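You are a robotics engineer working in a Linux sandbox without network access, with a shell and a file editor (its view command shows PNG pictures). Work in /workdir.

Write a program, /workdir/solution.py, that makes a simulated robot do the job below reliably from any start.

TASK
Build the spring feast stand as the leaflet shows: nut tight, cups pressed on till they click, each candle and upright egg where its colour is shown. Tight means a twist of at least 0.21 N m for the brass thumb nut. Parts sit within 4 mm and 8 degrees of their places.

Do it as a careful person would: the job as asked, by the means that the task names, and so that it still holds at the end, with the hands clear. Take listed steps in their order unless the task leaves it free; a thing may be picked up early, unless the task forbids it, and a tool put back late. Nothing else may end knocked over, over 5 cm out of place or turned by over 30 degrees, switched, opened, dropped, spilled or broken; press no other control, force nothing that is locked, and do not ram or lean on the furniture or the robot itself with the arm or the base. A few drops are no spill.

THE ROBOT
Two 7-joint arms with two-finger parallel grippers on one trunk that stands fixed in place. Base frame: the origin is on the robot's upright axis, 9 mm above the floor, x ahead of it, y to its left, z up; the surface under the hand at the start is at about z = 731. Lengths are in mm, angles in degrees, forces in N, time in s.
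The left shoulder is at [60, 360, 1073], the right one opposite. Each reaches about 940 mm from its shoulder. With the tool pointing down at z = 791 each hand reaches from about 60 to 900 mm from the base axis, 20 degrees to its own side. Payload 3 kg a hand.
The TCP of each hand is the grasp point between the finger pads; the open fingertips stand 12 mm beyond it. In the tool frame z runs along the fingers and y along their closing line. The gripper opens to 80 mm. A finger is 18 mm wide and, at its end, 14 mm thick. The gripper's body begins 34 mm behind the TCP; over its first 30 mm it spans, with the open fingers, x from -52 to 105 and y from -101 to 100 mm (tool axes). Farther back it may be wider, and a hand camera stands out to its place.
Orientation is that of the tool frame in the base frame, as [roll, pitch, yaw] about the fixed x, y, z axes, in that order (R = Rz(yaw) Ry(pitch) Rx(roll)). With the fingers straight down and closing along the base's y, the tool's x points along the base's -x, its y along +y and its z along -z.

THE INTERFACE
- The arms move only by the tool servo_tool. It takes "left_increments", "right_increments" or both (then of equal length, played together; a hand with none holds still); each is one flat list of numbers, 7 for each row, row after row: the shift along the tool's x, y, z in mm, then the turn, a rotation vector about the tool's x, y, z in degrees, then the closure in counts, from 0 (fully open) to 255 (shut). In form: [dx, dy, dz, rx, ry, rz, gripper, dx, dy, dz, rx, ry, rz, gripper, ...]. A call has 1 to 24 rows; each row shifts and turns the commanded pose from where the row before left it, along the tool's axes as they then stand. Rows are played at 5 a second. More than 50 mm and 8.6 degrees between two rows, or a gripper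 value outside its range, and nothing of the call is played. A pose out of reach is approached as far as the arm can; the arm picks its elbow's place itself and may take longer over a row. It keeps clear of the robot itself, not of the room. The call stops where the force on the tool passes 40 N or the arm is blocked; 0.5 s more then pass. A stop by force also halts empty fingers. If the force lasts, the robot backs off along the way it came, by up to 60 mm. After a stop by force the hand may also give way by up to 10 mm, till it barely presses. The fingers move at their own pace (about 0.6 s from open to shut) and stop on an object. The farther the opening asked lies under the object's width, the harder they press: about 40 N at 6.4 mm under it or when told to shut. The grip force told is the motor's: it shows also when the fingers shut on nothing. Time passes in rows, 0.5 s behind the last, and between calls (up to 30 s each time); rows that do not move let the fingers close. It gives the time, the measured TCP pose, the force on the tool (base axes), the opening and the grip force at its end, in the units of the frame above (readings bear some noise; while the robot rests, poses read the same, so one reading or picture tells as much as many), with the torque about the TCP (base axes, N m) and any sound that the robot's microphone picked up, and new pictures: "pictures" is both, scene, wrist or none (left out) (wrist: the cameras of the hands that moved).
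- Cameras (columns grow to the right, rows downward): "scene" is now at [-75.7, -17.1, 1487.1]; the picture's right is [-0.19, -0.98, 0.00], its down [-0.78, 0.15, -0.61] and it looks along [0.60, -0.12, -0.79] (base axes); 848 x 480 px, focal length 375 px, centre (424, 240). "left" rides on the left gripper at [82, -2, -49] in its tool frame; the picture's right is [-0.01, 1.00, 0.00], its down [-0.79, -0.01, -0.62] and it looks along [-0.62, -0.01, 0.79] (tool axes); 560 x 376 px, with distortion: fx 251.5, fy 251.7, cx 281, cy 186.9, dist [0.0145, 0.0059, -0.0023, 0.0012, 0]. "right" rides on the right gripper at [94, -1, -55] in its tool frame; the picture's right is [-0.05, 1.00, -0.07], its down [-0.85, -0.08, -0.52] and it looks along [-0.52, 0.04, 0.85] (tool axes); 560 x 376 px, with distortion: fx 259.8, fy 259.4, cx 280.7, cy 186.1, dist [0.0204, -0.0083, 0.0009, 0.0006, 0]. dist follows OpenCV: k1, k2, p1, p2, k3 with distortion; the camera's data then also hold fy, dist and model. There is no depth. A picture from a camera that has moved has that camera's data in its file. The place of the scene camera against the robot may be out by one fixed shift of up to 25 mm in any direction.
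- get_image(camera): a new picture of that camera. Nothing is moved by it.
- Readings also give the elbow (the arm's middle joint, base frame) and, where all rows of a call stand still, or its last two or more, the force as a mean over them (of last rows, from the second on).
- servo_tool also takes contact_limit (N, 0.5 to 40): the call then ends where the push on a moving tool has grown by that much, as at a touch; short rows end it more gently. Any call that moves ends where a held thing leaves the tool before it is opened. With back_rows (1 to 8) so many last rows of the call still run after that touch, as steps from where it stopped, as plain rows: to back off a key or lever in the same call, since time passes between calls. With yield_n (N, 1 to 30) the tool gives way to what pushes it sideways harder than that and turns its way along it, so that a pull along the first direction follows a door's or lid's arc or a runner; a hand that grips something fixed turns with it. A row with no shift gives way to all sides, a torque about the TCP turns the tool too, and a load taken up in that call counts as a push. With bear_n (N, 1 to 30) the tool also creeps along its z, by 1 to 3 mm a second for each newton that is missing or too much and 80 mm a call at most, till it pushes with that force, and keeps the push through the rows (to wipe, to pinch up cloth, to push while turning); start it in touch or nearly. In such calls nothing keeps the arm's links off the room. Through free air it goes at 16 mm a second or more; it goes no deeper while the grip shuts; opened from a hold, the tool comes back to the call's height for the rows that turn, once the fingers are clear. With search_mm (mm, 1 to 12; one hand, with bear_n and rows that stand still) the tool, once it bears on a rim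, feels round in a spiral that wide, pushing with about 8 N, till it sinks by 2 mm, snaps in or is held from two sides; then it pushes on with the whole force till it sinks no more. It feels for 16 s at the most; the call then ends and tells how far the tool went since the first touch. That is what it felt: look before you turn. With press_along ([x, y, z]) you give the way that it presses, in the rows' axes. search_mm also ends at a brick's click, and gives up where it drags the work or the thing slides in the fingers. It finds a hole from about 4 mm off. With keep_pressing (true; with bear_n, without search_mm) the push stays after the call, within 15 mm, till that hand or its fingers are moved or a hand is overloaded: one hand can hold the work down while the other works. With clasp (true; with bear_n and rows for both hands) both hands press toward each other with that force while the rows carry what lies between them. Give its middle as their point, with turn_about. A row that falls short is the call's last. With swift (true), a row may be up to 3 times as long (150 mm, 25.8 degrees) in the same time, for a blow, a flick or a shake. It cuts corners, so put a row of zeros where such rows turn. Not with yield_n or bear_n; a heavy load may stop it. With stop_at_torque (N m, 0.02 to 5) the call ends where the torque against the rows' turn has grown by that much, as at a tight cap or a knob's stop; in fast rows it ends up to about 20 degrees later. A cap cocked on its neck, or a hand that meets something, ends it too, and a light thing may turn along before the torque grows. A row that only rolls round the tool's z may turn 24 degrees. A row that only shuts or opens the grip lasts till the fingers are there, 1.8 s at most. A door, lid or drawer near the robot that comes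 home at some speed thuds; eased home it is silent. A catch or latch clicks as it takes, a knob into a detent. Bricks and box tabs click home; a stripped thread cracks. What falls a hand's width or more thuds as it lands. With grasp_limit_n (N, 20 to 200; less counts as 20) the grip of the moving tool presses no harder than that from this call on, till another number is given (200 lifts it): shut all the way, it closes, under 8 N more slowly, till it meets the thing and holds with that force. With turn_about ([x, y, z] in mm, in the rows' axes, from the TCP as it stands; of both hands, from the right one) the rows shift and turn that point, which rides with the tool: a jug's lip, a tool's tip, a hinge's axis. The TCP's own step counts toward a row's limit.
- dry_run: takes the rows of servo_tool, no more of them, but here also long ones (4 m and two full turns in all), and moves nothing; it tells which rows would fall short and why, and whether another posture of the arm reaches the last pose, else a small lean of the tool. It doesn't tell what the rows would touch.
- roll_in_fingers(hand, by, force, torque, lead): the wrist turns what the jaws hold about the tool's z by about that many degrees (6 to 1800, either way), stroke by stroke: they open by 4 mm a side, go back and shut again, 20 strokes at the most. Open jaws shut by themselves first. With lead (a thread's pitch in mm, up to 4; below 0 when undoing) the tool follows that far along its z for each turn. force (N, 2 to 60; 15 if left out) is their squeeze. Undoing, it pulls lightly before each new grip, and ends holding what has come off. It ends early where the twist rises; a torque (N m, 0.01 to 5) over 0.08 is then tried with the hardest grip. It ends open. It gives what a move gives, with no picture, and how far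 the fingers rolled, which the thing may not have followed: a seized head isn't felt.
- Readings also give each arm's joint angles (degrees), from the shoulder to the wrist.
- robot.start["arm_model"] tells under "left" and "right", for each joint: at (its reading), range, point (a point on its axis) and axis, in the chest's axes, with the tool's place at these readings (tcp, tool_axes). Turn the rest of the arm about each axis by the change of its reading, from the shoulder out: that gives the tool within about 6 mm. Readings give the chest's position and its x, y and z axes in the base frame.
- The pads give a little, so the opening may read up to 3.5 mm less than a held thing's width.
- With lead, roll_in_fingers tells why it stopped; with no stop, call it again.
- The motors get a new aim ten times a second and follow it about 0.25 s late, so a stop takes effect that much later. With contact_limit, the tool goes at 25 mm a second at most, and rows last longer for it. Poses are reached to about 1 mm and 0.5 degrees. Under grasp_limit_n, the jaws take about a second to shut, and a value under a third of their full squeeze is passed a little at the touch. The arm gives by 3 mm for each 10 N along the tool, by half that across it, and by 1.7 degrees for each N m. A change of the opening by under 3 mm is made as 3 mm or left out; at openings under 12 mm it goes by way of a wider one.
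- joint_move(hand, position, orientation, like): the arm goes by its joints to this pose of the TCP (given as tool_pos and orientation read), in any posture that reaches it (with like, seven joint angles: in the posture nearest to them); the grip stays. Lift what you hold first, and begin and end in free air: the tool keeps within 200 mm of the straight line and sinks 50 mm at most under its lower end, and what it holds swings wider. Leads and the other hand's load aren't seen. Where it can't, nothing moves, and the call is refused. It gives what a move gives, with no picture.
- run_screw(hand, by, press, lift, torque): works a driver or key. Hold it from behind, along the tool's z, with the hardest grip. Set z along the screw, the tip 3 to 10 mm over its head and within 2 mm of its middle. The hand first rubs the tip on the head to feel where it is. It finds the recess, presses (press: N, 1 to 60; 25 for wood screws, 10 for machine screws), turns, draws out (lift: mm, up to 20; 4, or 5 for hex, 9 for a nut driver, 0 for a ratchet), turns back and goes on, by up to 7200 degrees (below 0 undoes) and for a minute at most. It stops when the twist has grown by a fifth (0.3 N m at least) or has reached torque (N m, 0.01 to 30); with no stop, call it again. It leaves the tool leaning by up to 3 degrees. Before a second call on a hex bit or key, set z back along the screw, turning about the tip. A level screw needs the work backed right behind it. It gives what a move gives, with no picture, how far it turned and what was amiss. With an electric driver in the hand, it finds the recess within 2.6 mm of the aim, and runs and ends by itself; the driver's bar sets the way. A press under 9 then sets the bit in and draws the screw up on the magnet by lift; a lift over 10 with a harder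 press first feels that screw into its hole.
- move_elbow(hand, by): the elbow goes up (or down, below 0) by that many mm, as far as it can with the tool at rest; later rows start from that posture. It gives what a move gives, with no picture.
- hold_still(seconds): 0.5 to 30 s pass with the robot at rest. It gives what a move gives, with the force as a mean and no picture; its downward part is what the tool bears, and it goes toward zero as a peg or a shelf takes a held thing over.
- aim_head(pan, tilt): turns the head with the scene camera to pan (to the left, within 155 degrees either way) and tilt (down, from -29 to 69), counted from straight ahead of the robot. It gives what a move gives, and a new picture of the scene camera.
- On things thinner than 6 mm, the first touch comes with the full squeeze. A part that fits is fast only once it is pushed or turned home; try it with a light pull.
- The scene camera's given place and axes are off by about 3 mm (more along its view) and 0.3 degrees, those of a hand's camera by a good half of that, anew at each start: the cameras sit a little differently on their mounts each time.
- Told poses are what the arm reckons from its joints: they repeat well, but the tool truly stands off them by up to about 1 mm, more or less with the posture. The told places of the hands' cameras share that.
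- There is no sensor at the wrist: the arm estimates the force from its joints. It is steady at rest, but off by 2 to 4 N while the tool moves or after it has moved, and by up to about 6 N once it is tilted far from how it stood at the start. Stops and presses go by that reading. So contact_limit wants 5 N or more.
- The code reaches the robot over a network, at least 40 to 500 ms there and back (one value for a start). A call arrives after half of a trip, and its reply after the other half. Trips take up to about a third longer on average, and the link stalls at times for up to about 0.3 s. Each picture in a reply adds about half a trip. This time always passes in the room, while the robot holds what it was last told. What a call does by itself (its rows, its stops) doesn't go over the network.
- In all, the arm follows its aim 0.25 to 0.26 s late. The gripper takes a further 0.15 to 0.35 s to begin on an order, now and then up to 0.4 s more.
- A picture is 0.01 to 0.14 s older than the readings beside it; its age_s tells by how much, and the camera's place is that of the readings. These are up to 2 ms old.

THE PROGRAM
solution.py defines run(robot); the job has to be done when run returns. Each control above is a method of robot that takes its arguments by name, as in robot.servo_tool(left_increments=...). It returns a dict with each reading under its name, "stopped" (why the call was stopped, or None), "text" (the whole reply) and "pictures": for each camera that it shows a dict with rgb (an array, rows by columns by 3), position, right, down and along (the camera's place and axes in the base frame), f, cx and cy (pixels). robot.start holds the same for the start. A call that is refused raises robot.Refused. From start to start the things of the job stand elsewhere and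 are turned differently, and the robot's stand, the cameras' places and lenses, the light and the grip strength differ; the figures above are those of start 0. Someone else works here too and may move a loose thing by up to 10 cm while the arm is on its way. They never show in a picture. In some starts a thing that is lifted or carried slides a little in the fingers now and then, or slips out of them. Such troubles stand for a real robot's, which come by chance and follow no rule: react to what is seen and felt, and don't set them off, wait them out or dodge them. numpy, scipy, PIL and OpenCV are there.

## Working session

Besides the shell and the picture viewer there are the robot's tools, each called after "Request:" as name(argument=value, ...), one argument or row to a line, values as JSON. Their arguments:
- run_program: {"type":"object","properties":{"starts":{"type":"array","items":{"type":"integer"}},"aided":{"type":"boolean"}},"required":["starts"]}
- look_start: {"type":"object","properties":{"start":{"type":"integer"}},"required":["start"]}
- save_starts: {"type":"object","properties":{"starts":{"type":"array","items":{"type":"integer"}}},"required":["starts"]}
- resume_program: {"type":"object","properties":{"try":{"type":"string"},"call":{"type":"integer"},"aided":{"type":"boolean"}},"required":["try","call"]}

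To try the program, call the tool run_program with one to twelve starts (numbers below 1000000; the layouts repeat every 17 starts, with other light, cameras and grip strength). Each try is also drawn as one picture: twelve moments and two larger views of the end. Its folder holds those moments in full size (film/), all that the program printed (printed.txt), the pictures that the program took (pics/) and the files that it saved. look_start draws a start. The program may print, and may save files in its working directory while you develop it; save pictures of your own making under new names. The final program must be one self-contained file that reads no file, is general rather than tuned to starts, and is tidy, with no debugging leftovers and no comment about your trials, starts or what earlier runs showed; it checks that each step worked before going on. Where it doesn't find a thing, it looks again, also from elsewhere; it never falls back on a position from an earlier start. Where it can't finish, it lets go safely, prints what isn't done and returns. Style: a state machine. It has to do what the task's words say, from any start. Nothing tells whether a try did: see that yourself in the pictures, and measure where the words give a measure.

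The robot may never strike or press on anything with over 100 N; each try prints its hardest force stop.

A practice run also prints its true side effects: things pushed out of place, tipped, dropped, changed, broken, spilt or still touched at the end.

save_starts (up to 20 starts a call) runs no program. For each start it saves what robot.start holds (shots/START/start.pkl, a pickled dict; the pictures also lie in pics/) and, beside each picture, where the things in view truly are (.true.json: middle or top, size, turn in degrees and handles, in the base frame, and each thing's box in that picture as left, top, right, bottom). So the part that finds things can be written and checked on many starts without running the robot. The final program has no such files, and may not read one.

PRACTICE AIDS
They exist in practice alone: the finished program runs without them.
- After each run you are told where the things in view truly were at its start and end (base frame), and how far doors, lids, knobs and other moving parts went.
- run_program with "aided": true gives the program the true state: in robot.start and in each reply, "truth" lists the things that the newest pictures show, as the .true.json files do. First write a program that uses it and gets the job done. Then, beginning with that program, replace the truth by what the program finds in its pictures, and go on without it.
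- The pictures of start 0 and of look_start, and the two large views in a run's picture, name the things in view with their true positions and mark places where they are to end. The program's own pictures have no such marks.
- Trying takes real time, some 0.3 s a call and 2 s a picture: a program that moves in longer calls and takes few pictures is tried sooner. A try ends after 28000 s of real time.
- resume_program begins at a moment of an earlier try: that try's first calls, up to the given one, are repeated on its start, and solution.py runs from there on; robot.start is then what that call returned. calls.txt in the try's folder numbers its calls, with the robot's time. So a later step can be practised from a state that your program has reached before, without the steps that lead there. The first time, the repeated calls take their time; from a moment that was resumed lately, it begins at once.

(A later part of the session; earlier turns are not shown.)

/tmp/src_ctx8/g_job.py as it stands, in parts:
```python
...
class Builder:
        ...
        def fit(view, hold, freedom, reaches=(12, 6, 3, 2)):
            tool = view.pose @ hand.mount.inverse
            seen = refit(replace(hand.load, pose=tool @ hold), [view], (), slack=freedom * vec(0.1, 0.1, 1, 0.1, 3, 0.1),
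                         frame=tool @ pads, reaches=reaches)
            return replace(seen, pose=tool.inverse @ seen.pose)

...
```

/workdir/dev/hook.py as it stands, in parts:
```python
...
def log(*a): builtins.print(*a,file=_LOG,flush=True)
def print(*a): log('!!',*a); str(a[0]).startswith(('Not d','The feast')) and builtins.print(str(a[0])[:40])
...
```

```bash
cd /workdir && cat dev/watch.py | head -5; python3 dev/watch.py 035_start54 571 -137 770 45 146 171; grep '#14[0-9] \|#15[0-3] ' runs/035_start54/log.txt | grep '^   #' | cut -c4-100
```

```text
"""watch.py run x y z half [n0 n1] : crops of all pictures showing that point"""
import sys,re; sys.path.insert(0,'/workdir/dev')
from lib import *
run=sys.argv[1].replace('s','_start'); c=vec(*map(float,sys.argv[2:5])); half=float(sys.argv[5]); lo,hi=(map(int,sys.argv[6:8])) if len(sys.argv)>6 else (0,1e9)
ims=[]
#140 r servo 7 (509.7 -295.1 894.1) F(-1 -1 -1) M 0.02 w 37.3 j3 -33 j7 36 
#141 pic
#142 r servo 6 (610.5 -218.1 883.2) F(-1 -2 -1) M -0.03 w 37.3 j3 -25 j7 17 
#143 pic
#144 r servo 7 (538.6 -247.9 800.4) F(-2 -1 1) M -0.05 w 37.3 j3 -23 j7 10 
#145 r servo 4 contac=9.0 (538.7 -248.4 785.5) F(-2 -1 2) M 0.0 w 37.3 j3 -23 j7 8 
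#146 r servo 14 contac=6.5 (539.3 -248.8 772.6) F(1 -3 1) M -0.06 w 37.3 j3 -22 j7 8 {'stopped': 
#147 r servo 1 (538.6 -247.8 771.4) F(-0 -2 0) M 0.06 w 47.4 j3 -22 j7 8 
#148 r servo 6 (553.6 -254.7 808.6) F(-2 -1 -1) M -0.16 w 47.4 j3 -24 j7 10 
#149 pic
#150 r servo 9 (580.5 -193.6 881.9) F(-1 -2 -1) M 0.02 w 47.4 j3 -25 j7 9 
#151 pic
#152 r servo 5 (580.4 -304.2 881.6) F(-0 -2 1) M -0.06 w 47.4 j3 -30 j7 -3 
#153 picTraceback (most recent call last):
  File "/workdir/dev/watch.py", line 6, in <module>
    for n in [int(x) for x in re.findall(r'#(\d+) pic',open(f'/workdir/runs/{run}/log.txt').read())]:
                                                       ~~~~^^^^^^^^^^^^^^^^^^^^^^^^^^^^^^^^
FileNotFoundError: [Errno 2] No such file or directory: '/workdir/runs/035__starttart54/log.txt'
```

View /workdir/v/a.png

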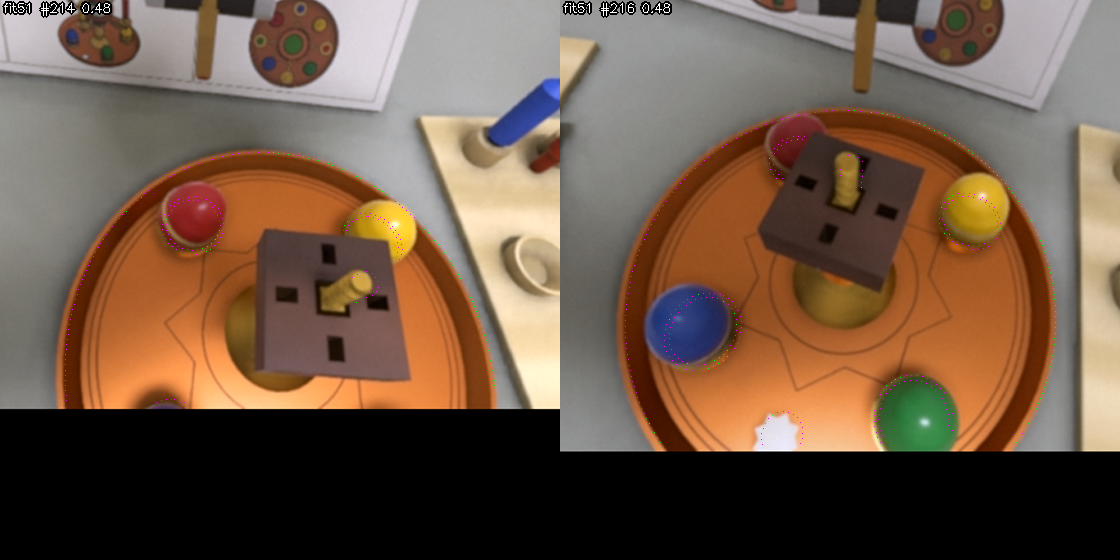

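```bash
cd /workdir && python3 dev/watch.py 035s54 571 -137 770 45 148 171
```

```text
(no output)
```

View /workdir/v/a.png

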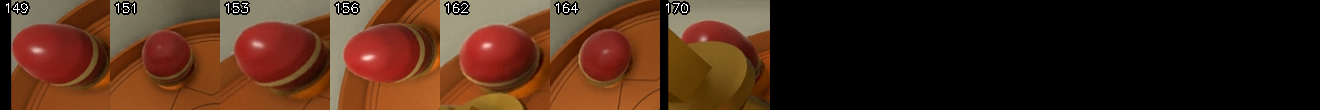

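```bash
cd /workdir && grep -n -i 'egg' src/b_shapes.py | cut -c1-190; grep -n -A9 '^def egg' src/b_shapes.py | cut -d- -f2-; sed -n '/^def expected_edges/,$p' src/c_vision.py
```

```text
133:RING_CIRCLE, RING_TOP, EGG_SEAT = 84.7, 16.4, 5.3
143:EGG_HEIGHT, EGG_RADIUS, EGG_WAIST = 51.7, 19.2, 23.0
169:def egg_shape(colour):
171:               (16.8, 34.3), (14.75, 39.7), (12.05, 44.3), (8.85, 47.9), (5.3, 50.5), (1.7, EGG_HEIGHT)]
225:BUILDERS = {"stand": stand_shape, "post": post_shape, "egg": egg_shape, "hub": hub_shape, "arm": arm_shape,
169:def egg_shape(colour):
    profile = [(4.8, 0.2), (9.2, 2.8), (13.05, 6.4), (16, 11), (17.85, 16.4), (18.5, 22.2), (18.05, 28.4),
               (16.8, 34.3), (14.75, 39.7), (12.05, 44.3), (8.85, 47.9), (5.3, 50.5), (1.7, EGG_HEIGHT)]
    return Shape([lathe(profile, colour, 24)], band((19.6, 24.2), (19.2, 28.2), "light"))


def hub_shape():
    holes = [rectangle(-6.4, 6.4, -6.4, 6.4, 0)]
    holes += [rectangle(SOCKET_CIRCLE - 4.2, SOCKET_CIRCLE + 4.2, -2.9, 2.9, 0) @ R.T for R in QUARTERS]
    marks = [patch(hole + HUB_HEIGHT * Z, "dark") for hole in holes] + [patch(hole, "dark", -Z) for hole in holes]
def expected_edges(view, shape, pose, others):
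    """The visible edge points of a posed shape, their outward picture normals and inner colours."""
    spacing, found = edge_spacing(view, shape, pose), []
    for number, solid in enumerate(shape.outline):
        vertices = pose(solid.vertices)
        hull = cv2.convexHull(view.project(vertices).astype(np.float32), clockwise=True, returnPoints=False)
        found.append((*along_loop(view, vertices[hull[:, 0]], spacing)[1:], solid.colour, number))
    for mark in shape.marks:
        index, points, normals = along_loop(view, pose(mark.points), spacing)
        front = np.sum(mark.facing[index] @ pose.R.T * unit(view.pose.p - points), axis=1) > 0.25
        found.append((points[front], normals[front], mark.colour, -1))
    points, normals = (np.vstack([f[k] for f in found]) for k in (0, 1))
    colours, owner = (np.repeat([f[k] for f in found], [len(f[0]) for f in found]) for k in (2, 3))
    uv = view.project(points)
    keep = view.inside(uv)
    points, normals, colours, owner, uv = (a[keep] for a in (points, normals, colours, owner, uv))
    if not len(points):
        return points, normals, colours
    on_outline = owner >= 0
    rays, distance = view.rays(uv + 1.5 * normals * on_outline[:, None]), norm(points - view.pose.p, axis=1)
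    keep = np.ones(len(points), bool)
    for number, solid in enumerate(shape.outline):
        depth = solid.entry(pose.local(view.pose.p), rays @ pose.R)
        keep &= ~(on_outline & (owner != number) & np.isfinite(depth) & (colours == solid.colour))
    for things, margin in (([(shape, pose)], -0.3), ([*others, *view.in_front], 1.2)):
        for solid, depth in view.entries(rays, things, margin):
            keep &= (depth > distance - 1.5) & ~(on_outline & np.isfinite(depth) & (colours == solid.colour))
    return points[keep], normals[keep], colours[keep]


def find_edges(view, uv, normals, colours, reach):
    """Along each normal: how far off the likeliest real edge lies (pixels), and how clear it is."""
    offsets = np.arange(-math.ceil(reach) - 2, math.ceil(reach) + 2.1, 0.5)
    lines = uv[:, None] + offsets[:, None] * normals[:, None]
    profile = sample(view.rgb, lines)
    profile = (profile / (profile.mean((1, 2))[:, None, None] + 15)) ** GAMMA / GAMMA
    change = profile[:, 5:-3] - profile[:, 3:-5]
    fitting = np.zeros(change.shape[:2])
    for colour in set(colours):
        rows = colours == colour
        if colour in ("dark", "light"):
            fitting[rows] = 0.7 * (change[rows].sum(2) * (1 if colour == "dark" else -1) > 0)
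        else:
            like = sample(view.likeness(colour), lines[rows])
            inner, outer = like[:, 1:-7], like[:, 8:]
            fitting[rows] = (0.15 + 0.85 * inner) * (1 - (0.3 if colour == "white" else 0.85) * outer)
        if colour in TINTS:  # mere shading of the thing's own colour counts for less
            tint = unit(vec(*TINTS[colour]) ** GAMMA)
            change[rows] -= SHADE * (change[rows] @ tint)[..., None] * tint
    strength = norm(change, axis=2)
    peak = (strength[:, 1:-1] >= strength[:, :-2]) & (strength[:, 1:-1] > strength[:, 2:])
    clarity = (fitting * strength / (strength + 0.05) * ramp(strength, 0.015, 0.04))[:, 1:-1] * peak
    offsets = offsets[5:-5]
    best = np.argmax(clarity * np.exp(-(offsets / reach) ** 2), axis=1)
    rows = np.arange(len(uv))
    before, at, after = (strength[rows, best + k] for k in range(3))
    fraction = np.clip((after - before) / np.maximum(4 * at - 2 * before - 2 * after, 1e-9), -0.5, 0.5)
    return offsets[best] + fraction / 2, np.minimum(clarity[rows, best] * 2.5, 1)


@dataclass
class Fit:
    pose: Pose
    support: float  # the share of the expected edges that was found in place
    length: float  # of the expected edges, in pixels
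    scale: float = 1.0


def fit_shape(shape, pose, views, others=(), slack=(10, 10, 10, 20, 20, 20), reaches=(8, 5, 3, 2),
              frame=None, stretch=1e-4, riders=()):
    """Moves the shape, and the riders with it, until their edges lie on those in the views.

    slack is the expected error of the given pose along and about the axes of frame
    (by default the base's axes at the shape's middle), stretch that of its size.
    """
    frame = frame or Pose(pose(shape.centre))
    prior = np.diag(1 / vec(*slack[:3], *np.radians(slack[3:]), stretch, 0.1) ** 2)
    total, pivot, nominal = np.zeros(8), frame.p, shape
    riders = [(rider, pose.inverse @ place) for rider, place in riders]
    for reach in reaches:
        rows, length = [], 0.0
        bodies = [(shape, pose), *((rider, pose @ offset) for rider, offset in riders)]
        for view, body in itertools.product(views, bodies):
            points, normals, colours = expected_edges(view, *body, [*others, *(b for b in bodies if b is not body)])
            if len(points):
                length += len(points) * edge_spacing(view, *body)
                uv = view.project(points)
                slope = np.column_stack([np.sum((view.project(points + 0.1 * axis) - uv) * normals, 1) / 0.1
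                                         for axis in frame.R.T])
                lever = (points - pivot) @ frame.R
                rows.append(np.column_stack([slope, np.cross(lever, slope), np.sum(lever * slope, 1), np.ones(len(uv)),
                                             *find_edges(view, uv, normals, colours, reach)]))
        if not rows:
            return Fit(pose, 0.0, 0)
        rows = np.vstack(rows)
        jacobian, offset, clarity = rows[:, :8], rows[:, 8], rows[:, 9]
        step = np.zeros(8)
        for width in (reach, reach / 2, reach / 3, reach / 4):
            weight = clarity / (1 + ((offset - jacobian @ step) / width) ** 2) ** 2
            step = np.linalg.solve(jacobian.T * weight @ jacobian + prior, jacobian.T * weight @ offset - prior @ total)
        total[:7] += step[:7]
        pose = pose.turned(turn(frame.R @ np.degrees(step[3:6])), pivot)
        pose = pose.shifted(frame.R @ step[:3] + step[6] * (pose.p - pivot))
        pivot = pivot + frame.R @ step[:3]
        if stretch > 1e-3:
            shape = nominal.scaled(1 + total[6])
    in_place = ramp(np.abs(offset - jacobian @ step), 1.4, 0.7) * ramp(clarity, 0.1, 0.5)
    return Fit(pose, float(in_place.mean()), length, 1 + total[6])
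```

```bash
cd /workdir && cat > dev/eggs.py <<'E'
import re,glob,sys,collections
R=[]
for d in sorted(sum((glob.glob(f'runs/{a}_*') for a in sys.argv[1:]),[])):
    L=open(d+'/log.txt').read()
    for m in re.finditer(r'  hold (\w+) egg.*?(?:err\((.*?)\) tilt (\d+)/(\d+).*)?\n(?:  fit.*\n|   #.*\n)*INSERT \w+ egg #(\d+).*\n((?:   #.*\n)+)RELEASE.*\n(?:   #.*\n)+VERIFY.*\n((?:  .*\n)+)',L):
        z=[float(x) for x in re.findall(r' ([\d.]+)\) F',m[6])]; t=re.findall(r'(True|False) q.*tilt (\d+)/(\d+)',m[7])
        if t: R.append((int(t[-1][2]),round(z[-1]-z[-2]+19,1),d[5:].replace('_start','s'),m[5],m[2],m[3],m[4],t[-1][0],t[-1][1]))
print(len(R),sorted(collections.Counter(r[0] for r in R).items())); print(sorted(collections.Counter(round(r[1]) for r in R).items()))
for r in sorted(R):
    if r[0]>5 or r[1]>3 or r[7]=='False': print(*r)
E
python3 dev/eggs.py 028 030 032 035
```

```text
147 [(0, 60), (1, 51), (2, 14), (3, 8), (4, 4), (5, 1), (6, 1), (10, 3), (25, 1), (29, 1), (52, 1), (53, 1), (66, 1)]
[(-2, 2), (-1, 10), (0, 62), (1, 48), (2, 16), (3, 6), (4, 1), (5, 1), (6, 1)]
1 -0.3 032s51 45 0.6 -0.3 -0.0 43 43 False 10
1 3.4 032s60 87 1.3 -0.9 -3.4 0 0 True 5
2 0.3 035s77 86 -0.0 -0.4 -0.3 0 1 False 8
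3 4.7 035s54 122 0.2 -0.9 0.7 0 0 False 19
6 0.9 030s52 88 -0.4 -0.6 -0.6 0 0 True 4
10 0.7 032s51 66 -0.6 -0.2 -1.3 0 9 True 2
10 1.3 030s38 795 1.8 -1.3 0.1 25 35 False 9
10 1.8 035s77 107 -1.0 -0.6 -1.3 0 8 True 4
25 3.1 030s38 817 1.9 -1.8 1.4 25 38 False 22
29 6.1 035s54 143 -0.0 -0.5 -1.7 0 17 False 31
52 2.6 030s38 61 -0.6 -1.2 -4.1 50 51 False 52
53 2.9 032s50 128 -0.6 0.7 2.5 110 109 True 6
66 4.0 028s33 77 0.6 0.7 -0.5 90 90 True 4
```

```bash
cd /workdir && wc -l src/*.py && cat src/g_job.py
```

```text
   109 src/a_geometry.py
   244 src/b_shapes.py
   301 src/c_vision.py
   196 src/d_robot.py
   385 src/e_scene.py
   445 src/f_plan.py
   721 src/g_job.py
  2401 total
# ---------------------------------------------------------------- the job

# For each kind of part: the squeeze (N), how far above its seat it can first touch, and how far short it may stop.
SQUEEZE = {"egg": 35, "hub": 40, "arm": 200, "dish": 200, "nut": 200, "cup": 200, "pot": 20, "candle": 30}
LEAD_IN = {"egg": 14, "hub": 48, "arm": 19, "dish": 28, "nut": 14, "cup": 8, "pot": 15, "candle": 21}
SHORT = {"egg": 7, "hub": 3, "arm": 3.5, "dish": 3, "nut": 9.5, "cup": 6, "pot": 4, "candle": 5}
TOUCH, GUARD = 6.5, 9.0  # N, at which a move ends when seating a part, and when reaching for one
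NUT_TWIST, NUT_PRESS = 0.23, 12.0  # N m that the nut has to stand, and N that keep the light stand from turning along
NUT_PITCH, NUT_STROKES, NUT_BATCHES = 1.25, 3, 9  # its height is felt after each batch of so many half turns
CUP_PRESSES = [(10, 0), (20, 0), (27, 0), (30, 0), (30, -3), (35, 0), (35, 3), (35, -5)]  # N, and degrees of rocking
MOST_BEARING, GIVE = 30, 0.7  # a harder press is made by going deeper, by this many mm for each N
PECKS = sorted(itertools.product((0, 1.8, -1.8), np.linspace(-2.4, 2.4, 9)), key=lambda xy: math.hypot(0.7 * xy[0], xy[1]))[:19]
SURVEY_HEIGHT = 1090.0
SURVEY = [(430, 370, 12), (430, 110, 15), (400, 110, 40), (450, 370, 38)]  # x, y to the hand's side, camera pitch
HOVER, OVERTRAVEL = 20.0, 16.0  # how far before a first touch a part slows down, and how far under its place it may go
WELL, ENOUGH, ROUGHLY = (3.5, 5.8), (3.5, 7.5), (8, 25)  # by how many mm and degrees a part may be off its place
FREE_STANDING = ("egg", "pot", "candle")
MOST_TROUBLES, MOST_ROUNDS = 12, 16  # for one seat


@dataclass(eq=False)
class Seat:
    """Where a part belongs, as a pose on the stand or on the part that fills the parent seat."""
    kind: str
    colour: str
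    offset: Pose
    parent: "Seat" = None
    thing: Thing = None
    done: bool = False

    def __str__(self):
        return f"{self.colour} {self.kind}" if self.colour else self.kind

    def pose(self, stand):
        return (self.parent.thing.pose if self.parent else stand.pose) @ self.offset

    def ideal(self, stand):
        return (self.parent.ideal(stand) if self.parent else stand.pose) @ self.offset


def leaflet_steps(scale, egg_colours, candle_colours):
    """The seats, in the leaflet's order."""
    def seat(kind, at, R=np.eye(3), colour=None, parent=None):
        return Seat(kind, colour, Pose(scale * at, R), parent)

    top = (FLANGE_TOP + HUB_HEIGHT) * Z
    eggs = [seat("egg", at + EGG_SEAT * Z, colour=colour) for at, colour in zip(RING_PLACES, egg_colours)]
    arms = [seat("arm", top + SOCKET_CIRCLE * R[:, 0], R) for R in QUARTERS]
    cups = [seat("cup", vec(ARM_REACH, 0, DISC_TOP), parent=arm) for arm in arms]
    candles = [seat("candle", CUP_FLOOR * Z, colour=colour, parent=cup) for cup, colour in zip(cups, candle_colours)]
    return [*eggs, seat("hub", FLANGE_TOP * Z), *arms, seat("dish", top), seat("nut", top + DISH_FLOOR * Z),
            *cups, seat("pot", top + DISH_FLOOR * Z), *candles]


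class State(Enum):
    SURVEY = auto()
    READ_LEAFLET = auto()
    CHOOSE = auto()
    SEARCH = auto()
    LOCATE = auto()
    PLAN = auto()
    PUSH = auto()
    PICK = auto()
    HAND_OVER = auto()
    SET_ASIDE = auto()
    ALIGN = auto()
    INSERT = auto()
    TIGHTEN = auto()
    PRESS = auto()
    RELEASE = auto()
    VERIFY = auto()
    INSPECT = auto()
    RECOVER = auto()
    FINISH = auto()
    END = auto()


class Builder:
    """The state machine. Each state is the method of its name, and returns the next state."""

    def __init__(self, robot):
        readings = dict(robot.start)
        self.robot, self.hands = robot, [Hand(name, robot, readings) for name in ("left", "right")]
        self.hands[0].other, self.hands[1].other = reversed(self.hands)
        self.hand, self.scene, self.seats = self.hands[0], None, []
        self.seat = self.thing = self.option = self.errand = None  # the errand is the state that follows the pick
        self.troubles = self.rounds = self.misses = 0
        self.bumps = []
        self.rest_force, self.gripped, self.toppled, self.inspected = ORIGIN, None, False, False

    def run(self, state=State.SURVEY):
        while state is not State.END:
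            try:
                state = getattr(self, state.name.lower())()
            except (Trouble, self.robot.Refused) as trouble:
                print(f"{state.name.lower()} ({self.seat or 'start'}): {trouble}")
                self.troubles += 1
                state = State.RECOVER if self.troubles <= MOST_TROUBLES else State.FINISH
                if self.troubles > MOST_TROUBLES + 3:
                    state = State.END
        missing = [str(seat) for seat in self.seats if not seat.done] if self.seats else ["everything"]
        print("Not done: " + ", ".join(missing) if missing else "The feast stand is built.")

    # ---- moving and looking

    def planner(self, *ignore, hand=None):
        return Planner(self.scene, hand or self.hand, ignore, self.troubles, self.bumps)

    def travel(self, rows):
        """Plays the rows. Where the arm falls short of one, it is given the rest in smaller steps."""
        hand = self.hand
        if not rows:
            raise Trouble("no free way for the hand")
        for pace in (1, 0.25, 0.1):
            near = int(np.argmin([unlike(row, hand.pose) for row in rows])) if pace < 1 else 0
            reply = hand.play(through([hand.aim, *rows[near:near + 2]], ROW_SHIFT * pace, ROW_TURN * pace) + rows[near + 2:])
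            if reply["stopped"]:
                raise Trouble(reply["stopped"])
            if norm(hand.pose.p - rows[-1].p) < 8 and norm(turn_vector(hand.pose.R.T @ rows[-1].R)) < 3:
                return
        raise Trouble("the hand fell short of its goal")

    def park(self, hand):
        """Takes the hand up and out of the way, and sets its elbow right."""
        self.hand = hand
        y = np.clip(self.scene.stand.pose.p[1] + 430 * hand.side, -600, 600)
        home = Pose([480, y, self.scene.z + 330], DOWN)
        if unlike(hand.pose, home) > 15:
            rows = self.planner().route(home)
            if rows:
                self.travel(rows)
            elif self.creep(Pose([*hand.aim.p[:2], home.p[2] + 40], hand.aim.R), 2 * GUARD) > 80:
                raise Trouble("the hand can't get clear")
        if hand.crooked or unlike(hand.pose, home) > 15:
            with suppress(self.robot.Refused):
                hand.straighten(home.p)

    def use(self, hand):
        self.park(hand.other)
        if hand.crooked:
            self.park(hand)
        self.hand = hand

    def hand_for(self, point):
        """The hand on the point's side of the table."""
        return self.hands[int(point[1] < 0.7 * self.scene.stand.pose.p[1])]

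    def observe(self, points, own=(), count=2, **options):
        """Views of the points from several sides."""
        views = []
        for _ in range(count):
            self.travel(self.planner().viewpoint(points, self.scene.things(*own), views, **options))
            views.append(self.hand.look())
        return views

    def overlook(self):
        """Views of the stand and its surroundings from high up."""
        return self.observe(self.scene.stand.pose(circle(120, 10, 8)), self.scene.things(), count=3, distance=380)

    def creep(self, goal, limit):
        """Goes slowly to the goal, or till a touch. Gives the distance that is left."""
< truncated lines 215-478 >
...pose, giver.pose.inverse @ seen.pose, seen.pose @ grasp.tool
        self.travel(self.planner().line(tool @ Pose(-(grasp.hover + 10) * Z)))
        self.take(thing, tool, grasp.width)
        self.errand = State.ALIGN
        self.let_go(giver, 100)
        self.gripped = taker.look(at_load=True)
        return State.ALIGN

    def plan_put(self, places, hover):
        grasp = Grasp(0.0, self.hand.hold.inverse, self.hand.held_width, hover)
        self.option = self.planner().best_option(places, grasp, (NARROW_SPARE,))
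        if not self.option:
            raise Trouble("there is no room to put the part down")

    def set_aside(self):
        hand, thing = self.hand, self.hand.load
        self.use(hand)
        self.measure_hold()
        self.plan_put(self.planner().free_places(thing, range(len(RESTS[thing.kind]))), 30)
        self.travel(self.option.rows)
        self.rest_force = hand.force
        self.creep(self.option.tool.shifted(-10 * Z), TOUCH)
        self.ease_off()
        self.let_go(hand)
        self.scene.loose.append(thing)
        return State.CHOOSE

    def align(self):
        """Brings the part over its seat, and measures both."""
        scene, hand = self.scene, self.hand
        self.use(hand)
        self.plan_put(self.places(), LEAD_IN[self.seat.kind] + HOVER)
        seat = self.seat = self.option.place.seat
        relative = seat.pose(scene.stand).inverse @ self.option.place.pose
        mouth = seat.pose(scene.stand)(circle(8, LEAD_IN[seat.kind] if seat.kind != "arm" else 2, 6))
        views = self.observe(mouth, [scene.stand, seat.parent and seat.parent.thing], R=self.option.tool.R)
        slid = self.measure_hold()
        self.track_stand(views)
        if self.misses:
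            scene.review(views)
        target = self.refine_seat(seat, views)
        if slid:
            self.plan_put(self.places_at(seat, target), LEAD_IN[seat.kind] + HOVER)
        else:
            self.option = replace(self.option, tool=target @ relative @ hand.hold.inverse)
        return State.INSERT

    def measure_hold(self):
        """Follows the part if it has slid or swung between the pads since they shut. Tells whether it has.

        Both pictures are fitted alike, so that only the change counts, not the errors of a single view.
        """
        if self.hand.load.kind == "egg":  # too round to be judged in one view, and its ring centres it
            return False
        hand, view, down = self.hand, self.hand.look(at_load=True), -self.hand.pose.R[2]
        pads = Pose(PAD_MIDDLE * Z, turn(Y, math.degrees(math.atan2(down[0], down[2]))))

        def fit(view, hold, freedom, reaches=(12, 6, 3, 2)):
            tool = view.pose @ hand.mount.inverse
            seen = refit(replace(hand.load, pose=tool @ hold), [view], (), slack=freedom * vec(0.1, 0.1, 1, 0.1, 3, 0.1),
                         frame=tool @ pads, reaches=reaches)
            return replace(seen, pose=tool.inverse @ seen.pose)

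        before = fit(self.gripped, hand.hold, 1)
        unmoved = fit(view, before.pose, 0.003, (2,))
        if unmoved.quality > 0.8 * before.quality or before.quality < 0.2:
            return False
        starts = [pads @ Pose(sunk * Z, turn(Y, swung)) @ pads.inverse @ before.pose for sunk in (0, 5, 10) for swung in (0, 9, -9)]
        now = max((fit(view, start, 1) for start in starts), key=lambda seen: seen.quality)
        moved = norm(now.pose(now.shape.core) - before.pose(now.shape.core), axis=1).max()
        if moved < 2 or now.quality < max(unmoved.quality / 0.75, 0.6 * before.quality):
            return False
        hand.hold, self.gripped = now.pose @ before.pose.inverse @ hand.hold, view
        return True

    def refine_seat(self, seat, views):
        """The seat's pose, from the very part that forms it."""
        scene, stand = self.scene, self.scene.stand
        pose = seat.pose(stand)
        if seat.kind in ("egg", "pot"):
            return pose
        if seat.kind == "cup":
            former, slack = seat.parent.thing, (0.2, 0.1, 0.1, 0.2, 1, 3)
        elif seat.kind == "candle":
            former, slack = seat.parent.thing, (4, 4, 1, 0.5, 0.5, 0.01)
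        elif seat.kind == "arm":
            former, slack = next(t for t in scene.built if t.kind == "hub"), (1, 1, 0.05, 0.01, 0.01, 3)
        else:
            former, slack = scene.thing("post", None, stand.pose), (1, 1, 0.05, 0.001, 0.001, 0.1)
        others = scene.things(former, stand if former.kind == "post" else None)
        fresh = refit(former, views, others, slack=slack, frame=former.pose, reaches=(12, 6, 3, 2) if seat.parent else (4, 3, 2))
        if fresh.quality > 0.2:
            pose = fresh.pose @ former.pose.inverse @ pose
            former.pose = fresh.pose
        if seat.kind == "candle":  # let go nearer to upright than its cup, it settles on its foot and not against the wall
            pose = pose.turned(turn(swing(pose.R[:, 2], Z), 0.6), pose(10 * Z))
        return pose

    def insert(self):
        """Lowers the part till it touches; where that is too early, tries a little to the sides."""
        hand, kind, tool = self.hand, self.seat.kind, self.option.tool
        axis = self.seat.pose(self.scene.stand).R[:, 2]
        self.travel(self.planner().route(tool.shifted((LEAD_IN[kind] + HOVER) * axis), [tool]))
        height, hand.heard = LEAD_IN[kind] + 5, ""
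        for dx, dy in PECKS:
            aim = tool.shifted(turn(Z, spin_of(tool.R)) @ vec(dx, dy, 0))
            hand.move(aim.shifted(height * axis), pace=0.1, contact_limit=GUARD)
            self.rest_force = hand.force
            if self.creep(aim.shifted(-OVERTRAVEL * axis), TOUCH) < 1:
                raise Trouble("the part met no seat")
            short = (hand.pose.p - tool.p) @ axis
            if short < SHORT[kind]:
                return {"nut": State.TIGHTEN, "cup": State.PRESS}.get(kind, State.RELEASE)
            height = short + 5
            hand.move(hand.aim.shifted(5 * axis), pace=0.1)
        raise Trouble("the part does not go into its seat")

    def tighten(self):
        """Screws the nut down till it gets no lower and the hardest grip slides round it; then tries its twist."""
        hand, nut, height = self.hand, self.hand.load, self.scene.scale * NUT_HEIGHT
        seated = self.seat.pose(self.scene.stand)(height * Z)
        top, stalls = vec(*seated[:2], nut.pose.p[2] + height), 0
        self.scene.loose.append(nut)
        hand.load = None
        for batch in range(NUT_BATCHES):
            for stroke in range(NUT_STROKES):
                if batch or stroke:
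                    self.regrip_nut(top - stroke * NUT_PITCH / 2 * Z * (top[2] > seated[2] + 1))
                hand.twist(max(hand.roll_left(1), 20), bear_n=NUT_PRESS if batch or stroke else TOUCH)
                self.ease_off()
                if hand.width < hand.held_width - 3:
                    raise Trouble("the nut has left the fingers")
                hand.grip(hand.held_width + NARROW_SPARE)
            before, top[2] = top[2], self.feel_nut(top)
            nut.pose = Pose(top - height * Z)
            stalled, down = before - top[2] < NUT_STROKES * NUT_PITCH / 4, top[2] < seated[2] + 2.5
            if stalled and batch and not down:
                break
            if stalled and down:
                stalls += 1
                self.regrip_nut(top)
                if hand.meets_twist(NUT_TWIST, NUT_PITCH) or stalls > 1:  # unpressed, the stand may give before that twist
                    self.scene.loose.remove(nut)
                    return State.RELEASE
        raise Trouble("the nut does not go down")

    def regrip_nut(self, top):
        """Rolls the open fingers back, and shuts them on the nut that has its top here."""
        hand = self.hand
        hand.move(Pose([*top[:2], max(hand.aim.p[2], top[2] + 2)], hand.aim.R))
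        hand.twist(-hand.roll_left(-1), 14)
        hand.move(Pose(top + 2 * Z, turn(Z, spin_of(hand.pose.R)) @ DOWN), pace=0.15)
        hand.grip(0, grasp_limit_n=SQUEEZE["nut"])
        if abs(hand.width - hand.held_width) > 3:
            raise Trouble("the fingers missed the nut")

    def feel_nut(self, top):
        """The height of the nut's top, felt with the fingertips on both sides of the rod."""
        hand = self.hand
        hand.move(Pose(top + (FINGERTIP + 3) * Z, turn(Z, spin_of(hand.pose.R)) @ DOWN), pace=0.15)
        hand.grip(NUT_RADIUS)
        hand.play(between(hand.aim, hand.aim.shifted(-9 * Z), 0.6, 2.0), contact_limit=TOUCH)
        hand.rest(8, bear_n=TOUCH)
        height = hand.pose.p[2] - FINGERTIP
        self.ease_off()
        hand.move(hand.aim.shifted(3 * Z))
        hand.grip(hand.held_width + NARROW_SPARE)
        return height

    def press(self):
        """Presses the cup along its peg till it snaps. The arm gives under the press, and the hand leans with it."""
        hand, arm = self.hand, self.seat.parent.ideal(self.scene.stand)
        touch, pivot = hand.pose, arm(vec(-6, 0, -9))
        lever = norm(flat(hand.load.pose.p - pivot))

        def bear(force, sag):
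            leant = touch.turned(turn(arm.R[:, 1], sag), pivot)
            leant = leant.shifted((hand.aim.p[2] - leant.p[2]) * Z)
            rows = between(hand.aim, leant, 1.5, 1.5)
            hand.play(rows + [leant] * max(7 - len(rows), 3), bear_n=min(force, MOST_BEARING), keep_pressing=True)
            if force > MOST_BEARING:
                hand.play([hand.aim @ Pose(GIVE * (force - MOST_BEARING) * Z)] * 4)

        sags = {}
        for force, rock in CUP_PRESSES:
            sag = max(math.degrees((touch.p[2] - hand.pose.p[2] - 1.5) / lever), 0)
            bear(force, sags.setdefault(force, sag) if force < MOST_BEARING else sag + rock)
            if "snap" in hand.heard:
                break
        if sags.get(20, 0) > 2:
            bear(10, sags[20])
        bear(4, 0)
        if "snap" not in hand.heard:
            raise Trouble("the cup did not snap on")
        askew = heading(arm.local(hand.load.pose.p))  # the arm has play in the hub
        hand.move(hand.aim.turned(turn(Z, -askew), arm.p), pace=0.1)
        return State.RELEASE

    def release(self):
        self.ease_off()
        self.let_go(self.hand)
        self.seat.thing = self.thing
        self.scene.built.append(self.thing)
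        return State.VERIFY

    def sight(self, seat, views):
        """The seat's part as the views show it, and whether that is in its place."""
        thing, place = seat.thing, seat.pose(self.scene.stand)
        joint = EGG_WAIST * Z if seat.kind == "egg" else ORIGIN
        slack = (0.3, 0.3, 0.02, 3, 3, 3) if len(views) == 1 else (2, 2, 2, 10, 10, 10)
        starts = thing.pose, min(same_poses(seat.kind, place), key=lambda pose: norm(pose.R - thing.pose.R))
        seen = max((refit(replace(thing, pose=pose), views, self.scene.things(thing), slack=slack, frame=Pose(pose(joint)))
                    for pose in starts), key=lambda fit: fit.quality)
        off = norm(seen.pose(joint) - place(joint))
        lean = max(angle(seen.pose.R[:, 2], place.R[:, 2]), seen.pose.tilt)
        most_off, most_lean = WELL if seat.kind in FREE_STANDING and self.rounds < 5 and not self.inspected else ENOUGH
        if seat.kind == "egg" and any(other.kind == "arm" for other in self.scene.built):
            most_off, most_lean = ROUGHLY  # under the arms, too little of it shows to tell more
        return seen, seat.kind == "cup" or off < most_off and lean < most_lean

    def verify(self):
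        """Looks whether the part sits in its place. If it doesn't, it is taken up again."""
        scene, seat = self.scene, self.seat
        self.thing = thing = seat.thing
        views = [self.hand.look()]
        scene.track_stand(views)
        seen, in_place = self.sight(seat, views)
        if not (in_place and seen.quality > 0.45):
            views = self.observe(thing.pose(thing.shape.core[:12]), [thing])
            self.track_stand(views)
            seen, in_place = self.sight(seat, views)
        if in_place or seen.quality > GOOD_ENOUGH:
            thing.pose = seen.pose
        felt_fast = seat.kind in ("nut", "cup")
        if felt_fast or seen.quality > 0.15 and (in_place or seen.quality <= GOOD_ENOUGH):
            seat.done, self.troubles, self.rounds, self.bumps = True, 0, 0, []
            return State.CHOOSE
        if seen.quality <= GOOD_ENOUGH:
            self.unseat()
            raise Trouble("the part has left its seat")
        print(f"The {thing} sits askew, and is set anew.")
        self.rounds += 1
        return State.PLAN if self.rounds <= MOST_ROUNDS else State.FINISH

    def inspect(self):
        """Looks the whole stand over, in case a later step has upset an earlier one."""
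        scene = self.scene
        if self.inspected:
            return State.FINISH
        views = self.observe(scene.stand.pose(circle(90, 100, 8)), scene.things(scene.leaflet), count=4, distance=300)
        self.track_stand(views)
        self.inspected = True
        for seat in self.seats:
            if seat.kind in FREE_STANDING:
                seen, in_place = self.sight(seat, views)
                seat.done = in_place and seen.quality > GOOD_ENOUGH
        return State.CHOOSE

    def recover(self):
        """Backs the hand off, and goes on from what is still held."""
        hand = self.hand
        if not self.scene:
            return State.SURVEY
        planner = self.planner()
        cramped = planner.gaps(hand.pose, planner.boxes, 25).min() < 25
        if not hand.load:
            hand.grip(max(hand.opening, hand.width + NARROW_SPARE * (hand.opening == 0 and hand.width > 1)))
        if cramped or hand.pose.p[2] < self.scene.z + CARRY_HEIGHT:
            self.creep(hand.aim.shifted(35 * Z) if hand.load else hand.aim @ Pose(-45 * Z), 2 * GUARD)
        if self.troubles % 3 == 0 or min(hand.roll_left(1), hand.roll_left(-1)) < -12:
            self.park(hand)
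        self.hand = hand.other if hand.other.load else hand
        if self.troubles % 4 == 0:  # what is known of the stand and its surroundings may be wrong
            views = self.overlook()
            self.track_stand(views)
            self.scene.review(views)
        if self.hand.load:
            self.misses += 1
            return self.errand if self.misses < 2 else State.SET_ASIDE
        return State.CHOOSE if self.seats else State.READ_LEAFLET

    def finish(self):
        for hand in (hand for hand in self.hands if hand.load):
            try:
                self.hand = hand
                self.set_aside()
            except Trouble:
                self.hand = hand
                self.creep(Pose([*hand.aim.p[:2], self.scene.z], hand.aim.R), TOUCH)
                self.let_go(hand)
        for hand in (self.hand, self.hand.other) if self.scene else ():
            self.park(hand)
        return State.END


def run(robot):
    Builder(robot).run()
```

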